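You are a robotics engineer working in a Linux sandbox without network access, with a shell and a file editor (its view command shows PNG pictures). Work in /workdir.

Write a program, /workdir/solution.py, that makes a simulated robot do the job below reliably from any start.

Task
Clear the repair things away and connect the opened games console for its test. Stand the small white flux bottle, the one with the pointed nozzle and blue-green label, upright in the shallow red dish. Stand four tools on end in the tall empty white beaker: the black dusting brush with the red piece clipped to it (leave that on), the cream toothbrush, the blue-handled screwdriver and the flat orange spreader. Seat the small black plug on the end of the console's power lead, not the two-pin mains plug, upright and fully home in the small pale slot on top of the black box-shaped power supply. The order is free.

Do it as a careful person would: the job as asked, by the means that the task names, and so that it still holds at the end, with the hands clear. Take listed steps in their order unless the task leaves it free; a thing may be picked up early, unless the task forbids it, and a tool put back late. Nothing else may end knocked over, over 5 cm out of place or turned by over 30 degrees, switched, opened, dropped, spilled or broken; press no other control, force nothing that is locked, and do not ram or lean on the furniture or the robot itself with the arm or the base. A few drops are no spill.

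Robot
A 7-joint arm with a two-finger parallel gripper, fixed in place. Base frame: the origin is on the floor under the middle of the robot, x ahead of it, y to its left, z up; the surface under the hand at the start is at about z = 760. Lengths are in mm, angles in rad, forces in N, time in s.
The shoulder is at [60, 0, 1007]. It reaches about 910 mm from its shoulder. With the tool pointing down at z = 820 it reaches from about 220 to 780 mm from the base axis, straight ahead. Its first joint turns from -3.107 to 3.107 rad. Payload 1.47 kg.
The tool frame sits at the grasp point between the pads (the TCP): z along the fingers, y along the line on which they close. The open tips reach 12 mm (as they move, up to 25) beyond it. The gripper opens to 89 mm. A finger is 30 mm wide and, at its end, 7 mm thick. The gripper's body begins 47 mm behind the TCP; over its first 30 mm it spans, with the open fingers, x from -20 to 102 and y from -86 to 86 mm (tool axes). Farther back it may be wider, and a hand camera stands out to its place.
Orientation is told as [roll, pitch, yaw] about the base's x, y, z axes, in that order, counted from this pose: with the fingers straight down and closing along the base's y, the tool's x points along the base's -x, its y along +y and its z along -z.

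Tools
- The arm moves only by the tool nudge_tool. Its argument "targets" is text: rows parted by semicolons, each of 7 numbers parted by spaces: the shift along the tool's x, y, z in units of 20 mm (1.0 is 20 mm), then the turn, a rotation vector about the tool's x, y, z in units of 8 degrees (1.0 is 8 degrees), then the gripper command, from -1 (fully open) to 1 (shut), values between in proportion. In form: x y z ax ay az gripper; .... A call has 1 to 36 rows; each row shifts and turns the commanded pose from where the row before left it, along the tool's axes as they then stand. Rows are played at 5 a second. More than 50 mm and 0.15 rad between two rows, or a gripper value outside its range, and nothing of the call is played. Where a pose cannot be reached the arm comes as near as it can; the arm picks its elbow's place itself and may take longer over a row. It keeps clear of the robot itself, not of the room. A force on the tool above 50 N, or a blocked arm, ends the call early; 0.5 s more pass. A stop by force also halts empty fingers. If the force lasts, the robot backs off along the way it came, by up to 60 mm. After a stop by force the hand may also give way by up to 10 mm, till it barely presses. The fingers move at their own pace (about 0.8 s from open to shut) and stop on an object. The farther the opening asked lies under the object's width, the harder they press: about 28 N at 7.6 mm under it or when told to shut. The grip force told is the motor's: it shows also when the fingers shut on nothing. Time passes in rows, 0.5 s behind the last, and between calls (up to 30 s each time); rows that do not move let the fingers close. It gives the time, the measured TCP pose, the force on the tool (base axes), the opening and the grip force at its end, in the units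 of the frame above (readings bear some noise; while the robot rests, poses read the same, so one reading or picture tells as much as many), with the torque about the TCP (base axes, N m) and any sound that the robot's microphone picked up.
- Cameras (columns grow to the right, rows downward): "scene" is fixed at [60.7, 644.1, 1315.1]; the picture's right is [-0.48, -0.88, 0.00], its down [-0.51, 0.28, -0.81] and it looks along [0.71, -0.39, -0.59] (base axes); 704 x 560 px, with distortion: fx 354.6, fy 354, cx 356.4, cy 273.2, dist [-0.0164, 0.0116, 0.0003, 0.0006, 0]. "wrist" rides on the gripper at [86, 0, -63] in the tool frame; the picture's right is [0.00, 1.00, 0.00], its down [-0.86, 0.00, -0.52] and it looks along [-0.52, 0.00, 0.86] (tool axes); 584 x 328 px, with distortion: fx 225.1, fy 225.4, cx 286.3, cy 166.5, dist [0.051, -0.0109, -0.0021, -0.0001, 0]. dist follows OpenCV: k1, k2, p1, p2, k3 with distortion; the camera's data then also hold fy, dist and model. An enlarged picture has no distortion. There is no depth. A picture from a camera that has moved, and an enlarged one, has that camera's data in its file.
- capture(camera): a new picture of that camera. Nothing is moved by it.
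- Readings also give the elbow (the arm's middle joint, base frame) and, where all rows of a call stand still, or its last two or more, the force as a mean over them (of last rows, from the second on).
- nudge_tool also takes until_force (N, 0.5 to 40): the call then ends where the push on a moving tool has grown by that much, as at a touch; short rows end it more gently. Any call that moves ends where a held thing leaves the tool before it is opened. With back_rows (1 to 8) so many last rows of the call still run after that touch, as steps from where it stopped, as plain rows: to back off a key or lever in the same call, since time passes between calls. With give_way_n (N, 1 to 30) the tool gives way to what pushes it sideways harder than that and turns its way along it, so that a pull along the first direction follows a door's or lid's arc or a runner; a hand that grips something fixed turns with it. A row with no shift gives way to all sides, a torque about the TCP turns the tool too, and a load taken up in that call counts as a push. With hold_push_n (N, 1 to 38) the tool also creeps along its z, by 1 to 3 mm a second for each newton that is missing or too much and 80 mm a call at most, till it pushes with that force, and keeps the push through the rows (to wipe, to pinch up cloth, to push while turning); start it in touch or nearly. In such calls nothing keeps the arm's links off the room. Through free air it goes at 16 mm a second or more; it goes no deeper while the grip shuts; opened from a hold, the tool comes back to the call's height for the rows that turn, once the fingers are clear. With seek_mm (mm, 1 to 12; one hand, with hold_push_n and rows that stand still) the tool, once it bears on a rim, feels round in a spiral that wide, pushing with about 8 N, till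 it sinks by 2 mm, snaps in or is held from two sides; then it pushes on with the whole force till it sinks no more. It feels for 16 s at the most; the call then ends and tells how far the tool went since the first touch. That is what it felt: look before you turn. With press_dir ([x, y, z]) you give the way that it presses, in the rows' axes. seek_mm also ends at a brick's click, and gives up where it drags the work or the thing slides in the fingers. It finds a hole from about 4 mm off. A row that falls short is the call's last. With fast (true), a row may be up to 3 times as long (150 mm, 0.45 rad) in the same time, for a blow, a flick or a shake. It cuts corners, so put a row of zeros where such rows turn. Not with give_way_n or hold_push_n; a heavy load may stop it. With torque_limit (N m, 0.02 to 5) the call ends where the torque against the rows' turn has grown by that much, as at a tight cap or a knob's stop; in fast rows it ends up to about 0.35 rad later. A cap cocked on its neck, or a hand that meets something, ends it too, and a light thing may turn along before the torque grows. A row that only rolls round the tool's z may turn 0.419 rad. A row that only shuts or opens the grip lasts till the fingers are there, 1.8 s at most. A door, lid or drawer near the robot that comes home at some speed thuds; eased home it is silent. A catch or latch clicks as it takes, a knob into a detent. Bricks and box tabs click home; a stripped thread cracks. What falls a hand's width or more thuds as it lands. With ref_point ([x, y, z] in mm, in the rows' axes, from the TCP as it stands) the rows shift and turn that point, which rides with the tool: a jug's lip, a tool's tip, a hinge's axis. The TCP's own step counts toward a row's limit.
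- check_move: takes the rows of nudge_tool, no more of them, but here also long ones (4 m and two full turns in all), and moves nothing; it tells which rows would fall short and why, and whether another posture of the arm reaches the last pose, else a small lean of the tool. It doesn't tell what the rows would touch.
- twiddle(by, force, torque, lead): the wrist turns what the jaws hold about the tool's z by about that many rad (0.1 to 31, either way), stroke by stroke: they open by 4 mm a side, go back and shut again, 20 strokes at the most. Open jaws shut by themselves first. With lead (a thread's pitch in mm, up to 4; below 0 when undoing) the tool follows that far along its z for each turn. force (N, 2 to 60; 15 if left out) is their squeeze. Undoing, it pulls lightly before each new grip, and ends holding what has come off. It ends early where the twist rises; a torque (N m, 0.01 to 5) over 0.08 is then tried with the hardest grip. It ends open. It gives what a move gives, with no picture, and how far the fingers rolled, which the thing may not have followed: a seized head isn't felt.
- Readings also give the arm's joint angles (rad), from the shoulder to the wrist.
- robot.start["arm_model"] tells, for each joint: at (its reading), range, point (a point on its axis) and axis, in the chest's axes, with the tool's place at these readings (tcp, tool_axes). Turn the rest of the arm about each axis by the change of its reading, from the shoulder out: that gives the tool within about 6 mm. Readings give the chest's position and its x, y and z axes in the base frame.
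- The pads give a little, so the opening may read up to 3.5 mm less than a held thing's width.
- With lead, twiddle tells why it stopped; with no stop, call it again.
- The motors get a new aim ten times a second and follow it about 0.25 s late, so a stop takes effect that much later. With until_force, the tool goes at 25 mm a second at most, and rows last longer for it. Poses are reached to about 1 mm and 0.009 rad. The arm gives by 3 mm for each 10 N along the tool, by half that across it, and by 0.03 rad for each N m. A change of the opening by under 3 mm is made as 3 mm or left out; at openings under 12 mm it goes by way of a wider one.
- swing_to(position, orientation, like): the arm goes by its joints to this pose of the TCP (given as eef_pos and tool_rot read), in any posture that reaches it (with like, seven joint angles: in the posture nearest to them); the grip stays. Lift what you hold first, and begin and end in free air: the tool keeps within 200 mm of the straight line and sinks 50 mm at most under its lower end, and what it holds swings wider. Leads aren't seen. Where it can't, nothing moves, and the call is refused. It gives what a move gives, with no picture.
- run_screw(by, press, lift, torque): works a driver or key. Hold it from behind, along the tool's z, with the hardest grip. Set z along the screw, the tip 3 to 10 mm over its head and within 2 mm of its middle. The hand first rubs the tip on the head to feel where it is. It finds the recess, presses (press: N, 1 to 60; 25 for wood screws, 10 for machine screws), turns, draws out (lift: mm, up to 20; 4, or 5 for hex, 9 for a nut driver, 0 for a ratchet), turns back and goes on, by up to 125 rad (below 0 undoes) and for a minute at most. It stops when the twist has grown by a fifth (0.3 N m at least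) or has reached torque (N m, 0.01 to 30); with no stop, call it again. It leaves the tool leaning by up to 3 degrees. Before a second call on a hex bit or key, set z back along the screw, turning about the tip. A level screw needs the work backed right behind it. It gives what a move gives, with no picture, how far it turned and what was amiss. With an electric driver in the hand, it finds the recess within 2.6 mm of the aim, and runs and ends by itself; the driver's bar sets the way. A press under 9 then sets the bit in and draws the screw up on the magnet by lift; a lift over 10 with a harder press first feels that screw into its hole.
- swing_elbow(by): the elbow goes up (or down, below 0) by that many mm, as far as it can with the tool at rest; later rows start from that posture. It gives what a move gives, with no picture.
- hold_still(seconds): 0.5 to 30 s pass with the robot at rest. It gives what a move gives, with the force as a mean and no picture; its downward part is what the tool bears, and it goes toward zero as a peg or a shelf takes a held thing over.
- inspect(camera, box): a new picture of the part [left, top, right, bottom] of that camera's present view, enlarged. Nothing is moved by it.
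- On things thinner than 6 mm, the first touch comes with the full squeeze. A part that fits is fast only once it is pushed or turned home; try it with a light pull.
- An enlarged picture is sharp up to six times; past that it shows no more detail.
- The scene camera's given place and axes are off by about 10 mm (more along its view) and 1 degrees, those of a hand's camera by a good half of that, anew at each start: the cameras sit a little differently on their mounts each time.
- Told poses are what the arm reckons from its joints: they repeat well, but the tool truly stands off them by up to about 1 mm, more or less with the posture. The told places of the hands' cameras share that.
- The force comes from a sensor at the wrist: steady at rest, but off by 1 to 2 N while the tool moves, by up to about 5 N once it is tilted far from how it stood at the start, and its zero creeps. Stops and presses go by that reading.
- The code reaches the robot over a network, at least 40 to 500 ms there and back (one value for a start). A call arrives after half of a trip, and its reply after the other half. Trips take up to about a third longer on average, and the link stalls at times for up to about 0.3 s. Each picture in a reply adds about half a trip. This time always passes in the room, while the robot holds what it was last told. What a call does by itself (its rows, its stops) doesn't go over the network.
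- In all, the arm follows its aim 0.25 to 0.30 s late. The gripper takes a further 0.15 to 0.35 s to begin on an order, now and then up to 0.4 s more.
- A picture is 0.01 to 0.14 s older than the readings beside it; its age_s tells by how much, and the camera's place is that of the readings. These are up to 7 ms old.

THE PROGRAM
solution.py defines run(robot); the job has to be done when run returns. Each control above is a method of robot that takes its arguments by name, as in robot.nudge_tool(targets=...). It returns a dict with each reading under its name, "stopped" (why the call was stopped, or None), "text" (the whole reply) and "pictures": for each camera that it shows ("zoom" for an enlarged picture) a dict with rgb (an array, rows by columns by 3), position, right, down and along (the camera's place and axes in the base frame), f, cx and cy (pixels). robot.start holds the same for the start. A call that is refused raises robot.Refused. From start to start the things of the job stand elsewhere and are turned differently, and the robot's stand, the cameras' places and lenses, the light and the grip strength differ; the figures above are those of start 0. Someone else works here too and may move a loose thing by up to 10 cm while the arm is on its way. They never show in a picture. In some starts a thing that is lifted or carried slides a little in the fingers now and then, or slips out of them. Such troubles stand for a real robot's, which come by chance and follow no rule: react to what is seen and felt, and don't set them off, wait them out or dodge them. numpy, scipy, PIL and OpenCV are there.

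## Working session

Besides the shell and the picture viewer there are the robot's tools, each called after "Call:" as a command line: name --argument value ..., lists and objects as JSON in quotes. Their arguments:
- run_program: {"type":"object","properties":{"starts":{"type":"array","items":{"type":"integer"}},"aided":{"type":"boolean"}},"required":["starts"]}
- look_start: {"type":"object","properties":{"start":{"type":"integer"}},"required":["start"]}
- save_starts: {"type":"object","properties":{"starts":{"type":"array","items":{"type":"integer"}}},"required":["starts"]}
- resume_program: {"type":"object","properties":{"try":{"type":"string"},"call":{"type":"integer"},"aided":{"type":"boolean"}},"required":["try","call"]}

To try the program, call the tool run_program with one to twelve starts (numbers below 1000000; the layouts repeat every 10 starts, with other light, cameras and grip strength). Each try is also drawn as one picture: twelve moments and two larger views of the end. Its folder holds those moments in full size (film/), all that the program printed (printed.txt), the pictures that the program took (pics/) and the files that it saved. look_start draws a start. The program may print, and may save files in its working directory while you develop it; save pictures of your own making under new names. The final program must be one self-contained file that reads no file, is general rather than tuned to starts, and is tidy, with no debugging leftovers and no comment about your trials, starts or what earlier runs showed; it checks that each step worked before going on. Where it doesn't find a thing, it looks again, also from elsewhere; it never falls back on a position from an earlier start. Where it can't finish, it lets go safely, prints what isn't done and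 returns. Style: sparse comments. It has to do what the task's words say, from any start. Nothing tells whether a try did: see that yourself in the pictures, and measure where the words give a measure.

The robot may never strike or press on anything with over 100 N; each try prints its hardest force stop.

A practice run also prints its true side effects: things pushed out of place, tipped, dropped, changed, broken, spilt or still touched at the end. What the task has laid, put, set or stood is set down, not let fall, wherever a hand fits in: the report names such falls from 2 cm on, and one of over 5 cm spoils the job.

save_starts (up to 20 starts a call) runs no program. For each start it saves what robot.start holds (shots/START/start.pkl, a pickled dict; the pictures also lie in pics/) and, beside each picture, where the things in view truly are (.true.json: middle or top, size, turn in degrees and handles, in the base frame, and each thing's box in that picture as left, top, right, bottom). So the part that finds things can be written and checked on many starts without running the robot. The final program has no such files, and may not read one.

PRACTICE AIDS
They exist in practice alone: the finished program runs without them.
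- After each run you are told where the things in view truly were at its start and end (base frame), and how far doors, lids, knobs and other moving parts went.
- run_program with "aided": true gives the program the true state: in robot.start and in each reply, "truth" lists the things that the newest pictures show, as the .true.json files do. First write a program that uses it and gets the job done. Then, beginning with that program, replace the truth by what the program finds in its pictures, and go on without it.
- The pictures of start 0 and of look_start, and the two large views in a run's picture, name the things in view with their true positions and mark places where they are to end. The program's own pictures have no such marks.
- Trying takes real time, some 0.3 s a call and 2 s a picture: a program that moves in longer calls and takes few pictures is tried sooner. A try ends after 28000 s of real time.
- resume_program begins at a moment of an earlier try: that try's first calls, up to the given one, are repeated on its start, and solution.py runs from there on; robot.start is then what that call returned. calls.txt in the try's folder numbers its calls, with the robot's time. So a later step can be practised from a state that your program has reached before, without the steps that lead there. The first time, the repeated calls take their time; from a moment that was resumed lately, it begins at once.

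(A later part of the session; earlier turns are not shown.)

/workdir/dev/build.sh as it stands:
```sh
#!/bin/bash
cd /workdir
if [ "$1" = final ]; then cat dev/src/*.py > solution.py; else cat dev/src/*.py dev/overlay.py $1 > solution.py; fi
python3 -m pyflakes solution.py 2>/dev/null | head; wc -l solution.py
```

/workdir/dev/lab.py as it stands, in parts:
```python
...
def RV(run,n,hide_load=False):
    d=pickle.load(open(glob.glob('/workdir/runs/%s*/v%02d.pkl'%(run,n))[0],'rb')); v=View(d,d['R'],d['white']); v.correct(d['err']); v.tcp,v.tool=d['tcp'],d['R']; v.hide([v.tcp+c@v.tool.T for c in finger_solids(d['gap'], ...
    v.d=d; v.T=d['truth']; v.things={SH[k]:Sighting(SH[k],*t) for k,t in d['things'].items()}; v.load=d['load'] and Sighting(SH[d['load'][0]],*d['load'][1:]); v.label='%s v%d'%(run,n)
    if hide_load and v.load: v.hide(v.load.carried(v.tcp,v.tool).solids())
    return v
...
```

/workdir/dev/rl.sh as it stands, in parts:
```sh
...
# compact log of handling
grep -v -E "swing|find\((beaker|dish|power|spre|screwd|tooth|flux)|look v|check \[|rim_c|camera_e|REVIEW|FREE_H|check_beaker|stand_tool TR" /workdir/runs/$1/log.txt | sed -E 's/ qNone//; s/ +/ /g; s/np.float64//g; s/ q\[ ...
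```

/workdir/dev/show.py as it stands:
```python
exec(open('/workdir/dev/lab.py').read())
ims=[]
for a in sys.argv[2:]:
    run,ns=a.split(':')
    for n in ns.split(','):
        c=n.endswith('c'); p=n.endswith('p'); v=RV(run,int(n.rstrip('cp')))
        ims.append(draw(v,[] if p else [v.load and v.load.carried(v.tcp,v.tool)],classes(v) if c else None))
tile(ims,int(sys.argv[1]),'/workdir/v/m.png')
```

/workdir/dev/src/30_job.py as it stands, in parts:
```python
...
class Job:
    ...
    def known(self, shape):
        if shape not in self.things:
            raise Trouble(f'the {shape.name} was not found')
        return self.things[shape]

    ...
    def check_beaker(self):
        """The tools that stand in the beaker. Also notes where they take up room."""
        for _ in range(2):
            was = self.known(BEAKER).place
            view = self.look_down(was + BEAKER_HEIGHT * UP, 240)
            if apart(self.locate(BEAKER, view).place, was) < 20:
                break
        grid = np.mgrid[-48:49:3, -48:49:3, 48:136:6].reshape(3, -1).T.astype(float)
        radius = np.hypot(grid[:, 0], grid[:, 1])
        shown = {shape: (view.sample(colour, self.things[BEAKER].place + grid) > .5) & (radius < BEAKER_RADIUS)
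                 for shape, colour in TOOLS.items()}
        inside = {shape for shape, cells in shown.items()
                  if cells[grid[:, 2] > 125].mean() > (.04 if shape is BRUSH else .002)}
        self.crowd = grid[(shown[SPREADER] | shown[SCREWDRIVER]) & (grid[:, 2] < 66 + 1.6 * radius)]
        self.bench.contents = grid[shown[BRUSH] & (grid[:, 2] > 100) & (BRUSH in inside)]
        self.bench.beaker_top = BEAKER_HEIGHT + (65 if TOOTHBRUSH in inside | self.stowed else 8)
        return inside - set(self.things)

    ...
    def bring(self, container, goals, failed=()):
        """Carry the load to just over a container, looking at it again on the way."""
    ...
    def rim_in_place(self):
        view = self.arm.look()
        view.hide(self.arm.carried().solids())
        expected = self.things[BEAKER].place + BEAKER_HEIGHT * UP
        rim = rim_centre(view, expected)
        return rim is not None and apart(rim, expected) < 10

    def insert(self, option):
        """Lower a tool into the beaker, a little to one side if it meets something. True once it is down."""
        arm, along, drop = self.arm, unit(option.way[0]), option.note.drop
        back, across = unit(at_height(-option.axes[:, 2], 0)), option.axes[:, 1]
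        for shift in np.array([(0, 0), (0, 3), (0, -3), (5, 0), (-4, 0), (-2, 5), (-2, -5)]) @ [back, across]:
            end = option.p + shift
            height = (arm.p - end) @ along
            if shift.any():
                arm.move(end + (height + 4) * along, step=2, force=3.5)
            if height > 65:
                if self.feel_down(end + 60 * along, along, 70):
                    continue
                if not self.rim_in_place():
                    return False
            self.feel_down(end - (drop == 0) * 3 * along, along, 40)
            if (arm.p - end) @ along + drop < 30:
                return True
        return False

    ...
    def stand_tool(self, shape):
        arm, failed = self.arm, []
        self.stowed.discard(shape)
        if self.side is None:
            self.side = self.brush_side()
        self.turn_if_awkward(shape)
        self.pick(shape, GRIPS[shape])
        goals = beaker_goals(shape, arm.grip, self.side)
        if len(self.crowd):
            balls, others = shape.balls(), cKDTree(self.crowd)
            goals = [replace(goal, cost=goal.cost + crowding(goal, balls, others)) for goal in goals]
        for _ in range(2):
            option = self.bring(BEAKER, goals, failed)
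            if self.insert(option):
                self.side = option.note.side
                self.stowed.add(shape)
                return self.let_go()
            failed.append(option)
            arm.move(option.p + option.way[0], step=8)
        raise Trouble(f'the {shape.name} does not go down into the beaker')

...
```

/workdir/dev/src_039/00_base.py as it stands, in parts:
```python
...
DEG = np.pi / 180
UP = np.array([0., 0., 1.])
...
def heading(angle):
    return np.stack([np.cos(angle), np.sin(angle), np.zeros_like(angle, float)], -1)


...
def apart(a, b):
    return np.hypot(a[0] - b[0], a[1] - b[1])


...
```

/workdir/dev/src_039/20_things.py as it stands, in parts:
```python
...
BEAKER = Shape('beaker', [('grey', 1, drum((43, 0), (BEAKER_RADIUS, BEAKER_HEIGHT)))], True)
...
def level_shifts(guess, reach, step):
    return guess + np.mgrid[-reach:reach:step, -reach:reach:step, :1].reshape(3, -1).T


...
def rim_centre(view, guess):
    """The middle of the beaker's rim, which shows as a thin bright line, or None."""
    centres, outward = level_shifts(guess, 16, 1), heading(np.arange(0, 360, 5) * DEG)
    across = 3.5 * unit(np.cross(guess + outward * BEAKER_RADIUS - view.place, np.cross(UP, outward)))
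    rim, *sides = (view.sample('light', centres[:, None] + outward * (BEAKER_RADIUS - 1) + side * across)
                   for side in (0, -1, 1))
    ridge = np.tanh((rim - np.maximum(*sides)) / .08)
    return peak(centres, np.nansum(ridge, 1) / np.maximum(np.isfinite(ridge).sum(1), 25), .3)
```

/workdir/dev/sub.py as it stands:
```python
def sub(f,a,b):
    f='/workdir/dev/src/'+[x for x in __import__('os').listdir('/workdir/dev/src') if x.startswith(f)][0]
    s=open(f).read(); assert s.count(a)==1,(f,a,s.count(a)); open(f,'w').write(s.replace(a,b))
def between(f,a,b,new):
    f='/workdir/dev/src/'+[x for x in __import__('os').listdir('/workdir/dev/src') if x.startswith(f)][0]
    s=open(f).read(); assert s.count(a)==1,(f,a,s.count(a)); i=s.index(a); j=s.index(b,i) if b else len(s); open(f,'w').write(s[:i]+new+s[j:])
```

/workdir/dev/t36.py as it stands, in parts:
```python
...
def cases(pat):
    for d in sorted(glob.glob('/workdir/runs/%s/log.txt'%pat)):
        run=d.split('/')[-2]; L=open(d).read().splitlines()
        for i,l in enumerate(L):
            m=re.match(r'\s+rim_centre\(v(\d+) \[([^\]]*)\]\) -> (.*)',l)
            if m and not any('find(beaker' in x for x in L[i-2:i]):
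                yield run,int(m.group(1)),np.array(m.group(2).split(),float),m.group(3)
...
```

```bash
cd /workdir && cat > /tmp/e.py <<'EOF'
exec(open('/workdir/dev/sub.py').read())
sub('20','''    centres, outward = level_shifts(guess, 16, 1), heading(np.arange(0, 360, 5) * DEG)
''','''    centres = np.vstack([level_shifts(guess + rise * UP, 14, 1) for rise in np.linspace(-6, 6, 9)])
    outward = heading(np.arange(0, 360, 5) * DEG)
''')
sub('30','''    def insert(self, option):''','''    def insert(self, option, check_rim):''')
sub('30','''                if not self.rim_in_place():''','''                if check_rim and not self.rim_in_place():''')
sub('30','''            option = self.bring(BEAKER, goals, failed)
            if self.insert(option):
''','''            was = self.known(BEAKER).place
            option = self.bring(BEAKER, goals, failed)
            if self.insert(option, check_rim=not failed or apart(self.things[BEAKER].place, was) > 6):
''')
EOF
python3 /tmp/e.py; cat > dev/t38.py <<'EOF'
exec(open('/workdir/dev/t36.py').read().split("if __name__")[0])
out=[];bad=[];t=[]
for run,n,g,r in cases('04[03]*'):
    v=RV(run,n,True); t0=time.process_time(); c=rim_centre(v,g); t.append(time.process_time()-t0); out.append(99 if c is None else apart(c,g))
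    if len(out)%3==0:
        for a in (0,2,4):
            g2=g+heading(a+len(out))*(25+7*a); c=rim_centre(v,g2); bad.append(c is not None and apart(c,g2)<10)
print(len(out),np.sort(out)[-8:],'false ok',sum(bad),len(bad),np.mean(t))
EOF
python3 dev/t38.py; awk '/^SEAT_PLUG/{n++} n==1' runs/043_start85/log.txt | grep -v -E "swing|find\((dish|power|spre|tooth|flux|brush|beaker|screw)|check \[" | sed -E 's/ +/ /g; s/ q\[[^]]*\]//; s/stopped in row [0-9]*: the //; s/force on the tool changed.*//; s/\[[0-9.]*s\]$//' | cut -c1-130 | sed -n 1,48p
```

```text
72 [ 3.16  3.35  4.03  4.12  4.12  5.   99.   99.  ] false ok 0 72 0.06922160245833334
SEAT_PLUG (#119)
 look v23
 ring_centre(v23 [621. 304.6 808. ]) -> [619. 304.6 808. ] 
 find(plug [v23]) -> None 
 find(plug [v23]) -> plug@[686.4 320.3 760. ] yaw 89 pitch -0 sc 0.63 
PICK plug (#122)
 #123 t222 nudge [573.2 317.3 974.4] F[-0.6 -0.5 -0.2] gap 31.5
 chose opt [687. 329.2 790.9] z[ 0.09 0.01 -1. ] cost 1.8 grip[24 0 6] face 0.0 dir 180 (0, 10, 5) of 10 no. 0
 look v24
 find(plug [v24]) -> plug@[686.7 321.8 760. ] yaw 89 pitch -0 sc 0.64 
 #128 t229 nudge!4.5 [683.8 330.7 855.9] F[-0.3 0.3 0.1] gap 31.5
 #129 t232 nudge!3.5 [687.6 330.5 804.6] F[0. 0.2 0.1] gap 31.5
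 #130 t234 nudge!2.5 [687.5 330.5 791.9] F[-0.2 0.2 0.1] gap 31.5
 #131 t235 nudge [687.5 330.4 791.9] F[0. 0.1 0.1] gap 11.1
 close_on(opt [687.3 330.7 790.9] z[ 0.09 0.01 -1. ] cost 0.4 grip[24 0 6] face 0.0 dir 180 (0, 10, 5) qNone) -> True 
 #132 t237 nudge [687.6 330.9 854.7] F[-0.1 0.3 0.1] gap 11.1
 pick(plug) -> opt [687.3 330.7 790.9] z[ 0.09 0.01 -1. ] cost 0.4 grip[24 0 6] face 0.0 dir 180 (0, 10, 5) qNone 
 #133 t239 nudge [619.8 321.6 849.1] F[ 3.9 1.5 -1.4] gap 11.1
 look v25
 ring_centre(v25 [619. 304.6 808. ]) -> [612.9 309.6 808. ] 
 barrel_centre(v25 [619.8 313.1 819.1]) -> [617.7 304.1 819.1] 
 #135 t240 nudge [614.8 327.7 845.4] F[ 4.7 1.6 -0.9] gap 10.7
 #136 t242 nudge!3 [615.2 327.9 845.3] F[ 3. 0.8 -0.7] gap 11.1 STOP 
 #137 t244 nudge!20 [614.8 327.7 845.8] F[ 2.4 0.9 -0.2] gap 10.7 STOP 
 #138 t246 nudge [614.3 328.2 847.7] F[ 2.4 0.8 -0.2] gap 10.7
 push_plug([615. 326.9 837.9]) -> False 
 #139 t247 nudge!8 [614.9 327.9 854.2] F[ 2.5 0.7 -0.4] gap 10.7
 #140 t248 nudge [620. 331.1 850.5] F[ 0.9 0.5 -0.1] gap 10.7
 look v26
 ring_centre(v26 [619. 304.6 808. ]) -> [619.4 305.6 808. ] 
 barrel_centre(v26 [619.8 322.3 820.6]) -> None 
 #142 t249 nudge [622.2 323.7 846.3] F[0.8 1.2 0.8] gap 10.7
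 #143 t250 nudge!3 [622.2 323.4 846.3] F[0.2 0.8 0.7] gap 10.7 STOP 
 #144 t253 nudge!20 [622.8 323.1 846.2] F[0.3 0.1 0.5] gap 10.7 STOP 
 #145 t255 nudge [622. 323.1 849.1] F[ 0.8 0.4 -0.2] gap 10.7
 push_plug([621.5 322.9 837.9]) -> False 
 #146 t256 nudge!8 [621.9 323.4 855.1] F[ 1.1 0.4 -0.4] gap 10.7
 #147 t257 nudge [621.3 330.6 849.3] F[1. 0.2 0. ] gap 10.7
 look v27
 ring_centre(v27 [619. 304.6 808. ]) -> [619.5 305.9 808. ] 
 barrel_centre(v27 [621.3 321.8 819.3]) -> None 
 #149 t258 nudge [621.5 325.4 846.2] F[0.7 0.2 0. ] gap 10.7
 #150 t259 nudge!3 [621.9 325.7 846.1] F[0.4 0.3 0. ] gap 10.7 STOP 
 #151 t262 nudge!20 [622. 326.1 846.2] F[0.1 0. 1.2] gap 10.7 STOP 
 #152 t263 nudge [621.6 325.1 848.7] F[ 1. 0.4 -0.3] gap 10.7
 push_plug([621.6 325.2 837.9]) -> False 
 #153 t264 nudge!8 [621.6 325. 854.5] F[ 1.2 0.5 -0.1] gap 10.7
 #154 t265 nudge [621.6 332.2 850.1] F[1.1 0.4 0.2] gap 10.7
```

```bash
cd /workdir && python3 dev/show.py 2 043_start85:25p,26p,27p 043_start84:25p; grep -E "ring_centre|barrel_centre|push_plug|SEAT|TROUBLE|find\(plug" runs/043_start85/log.txt | sed -E 's/ +/ /g; s/\[[0-9.]*s\]$//' | tail -n +14 | cut -c1-90
```

```text
 push_plug([621.6 325.2 837.9]) -> False 
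 ring_centre(v28 [619. 304.6 808. ]) -> [619.5 305.8 808. ] 
 barrel_centre(v28 [621.5 323.5 820.1]) -> None 
 push_plug([621.6 321. 837.9]) -> False 
 ring_centre(v29 [619. 304.6 808. ]) -> [619.4 305.7 808. ] 
 barrel_centre(v29 [621.2 322.7 818.5]) -> None 
 push_plug([619.5 323.5 837.9]) -> False 
 ring_centre(v30 [619. 304.6 808. ]) -> [619.5 305.9 808. ] 
 barrel_centre(v30 [621.1 322.8 819.7]) -> None 
 push_plug([623.6 323.6 837.9]) -> False 
 ring_centre(v31 [619. 304.6 808. ]) -> [619.8 306. 808. ] 
 barrel_centre(v31 [621.2 323.1 820.2]) -> [618.5 314.1 820.2] 
 push_plug([622.6 327.3 837.9]) -> False 
 ring_centre(v32 [619. 304.6 808. ]) -> [619.8 305.7 808. ] 
 barrel_centre(v32 [621.7 322.3 820. ]) -> None 
 push_plug([622.5 319.5 837.9]) -> False 
 seat_plug TROUBLE the plug does not go home
 barrel_centre(v33 [619. 304.6 827. ]) -> [619.2 307.6 827. ] 
 ring_centre(v33 [619. 304.6 808. ]) -> [619.4 305.4 808. ] 
SEAT_PLUG (#219)
 ring_centre(v41 [622. 303.6 808. ]) -> [620.3 304. 808. ] 
 find(plug [v41]) -> None 
 find(plug [v41]) -> plug@[684.9 320. 760. ] yaw 65 pitch -0 sc 0.64 
 find(plug [v42]) -> plug@[684.9 322.1 760. ] yaw 63 pitch -0 sc 0.62 
 ring_centre(v43 [620.3 304. 808. ]) -> [620. 305.7 808. ] 
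 barrel_centre(v43 [621.8 311.3 819.6]) -> [620.4 307.5 819.6] 
 push_plug([621.6 318.3 837.3]) -> True 
 barrel_centre(v44 [620.3 304. 827. ]) -> [619.4 305.4 827. ] 
 ring_centre(v44 [620.3 304. 808. ]) -> None 
 barrel_centre(v55 [620.3 304. 827. ]) -> [619.5 304.1 827. ] 
 ring_centre(v55 [620.3 304. 808. ]) -> None 
```

View /workdir/v/m.png

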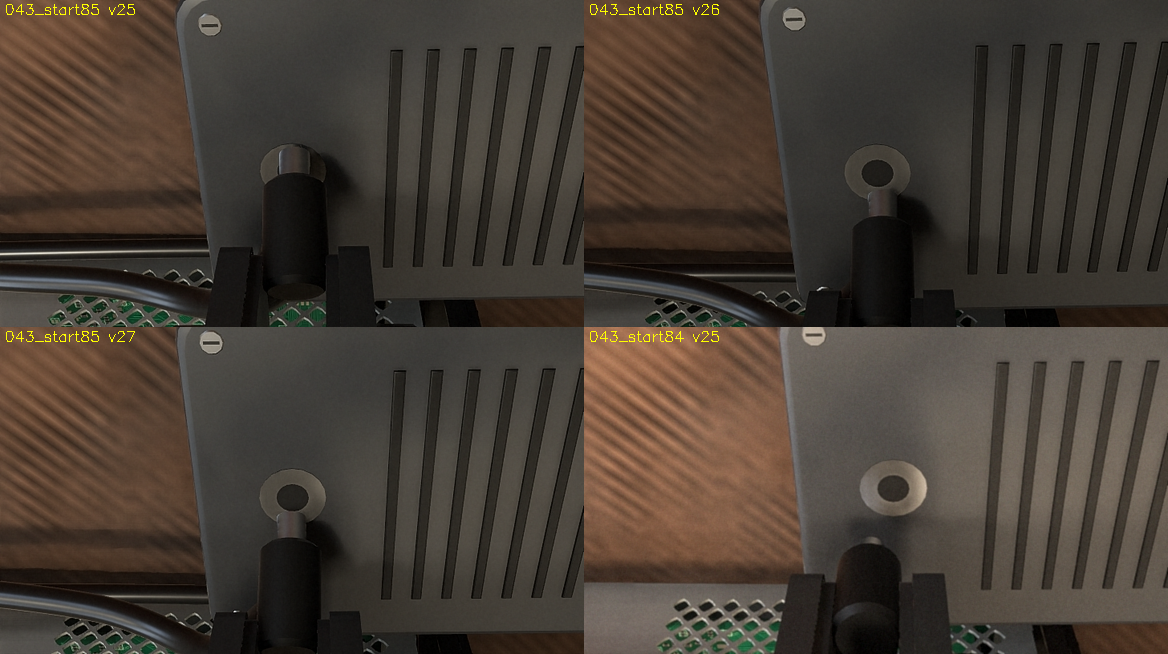

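```bash
cd /workdir && dev/build.sh
```

```text
1679 solution.py
```

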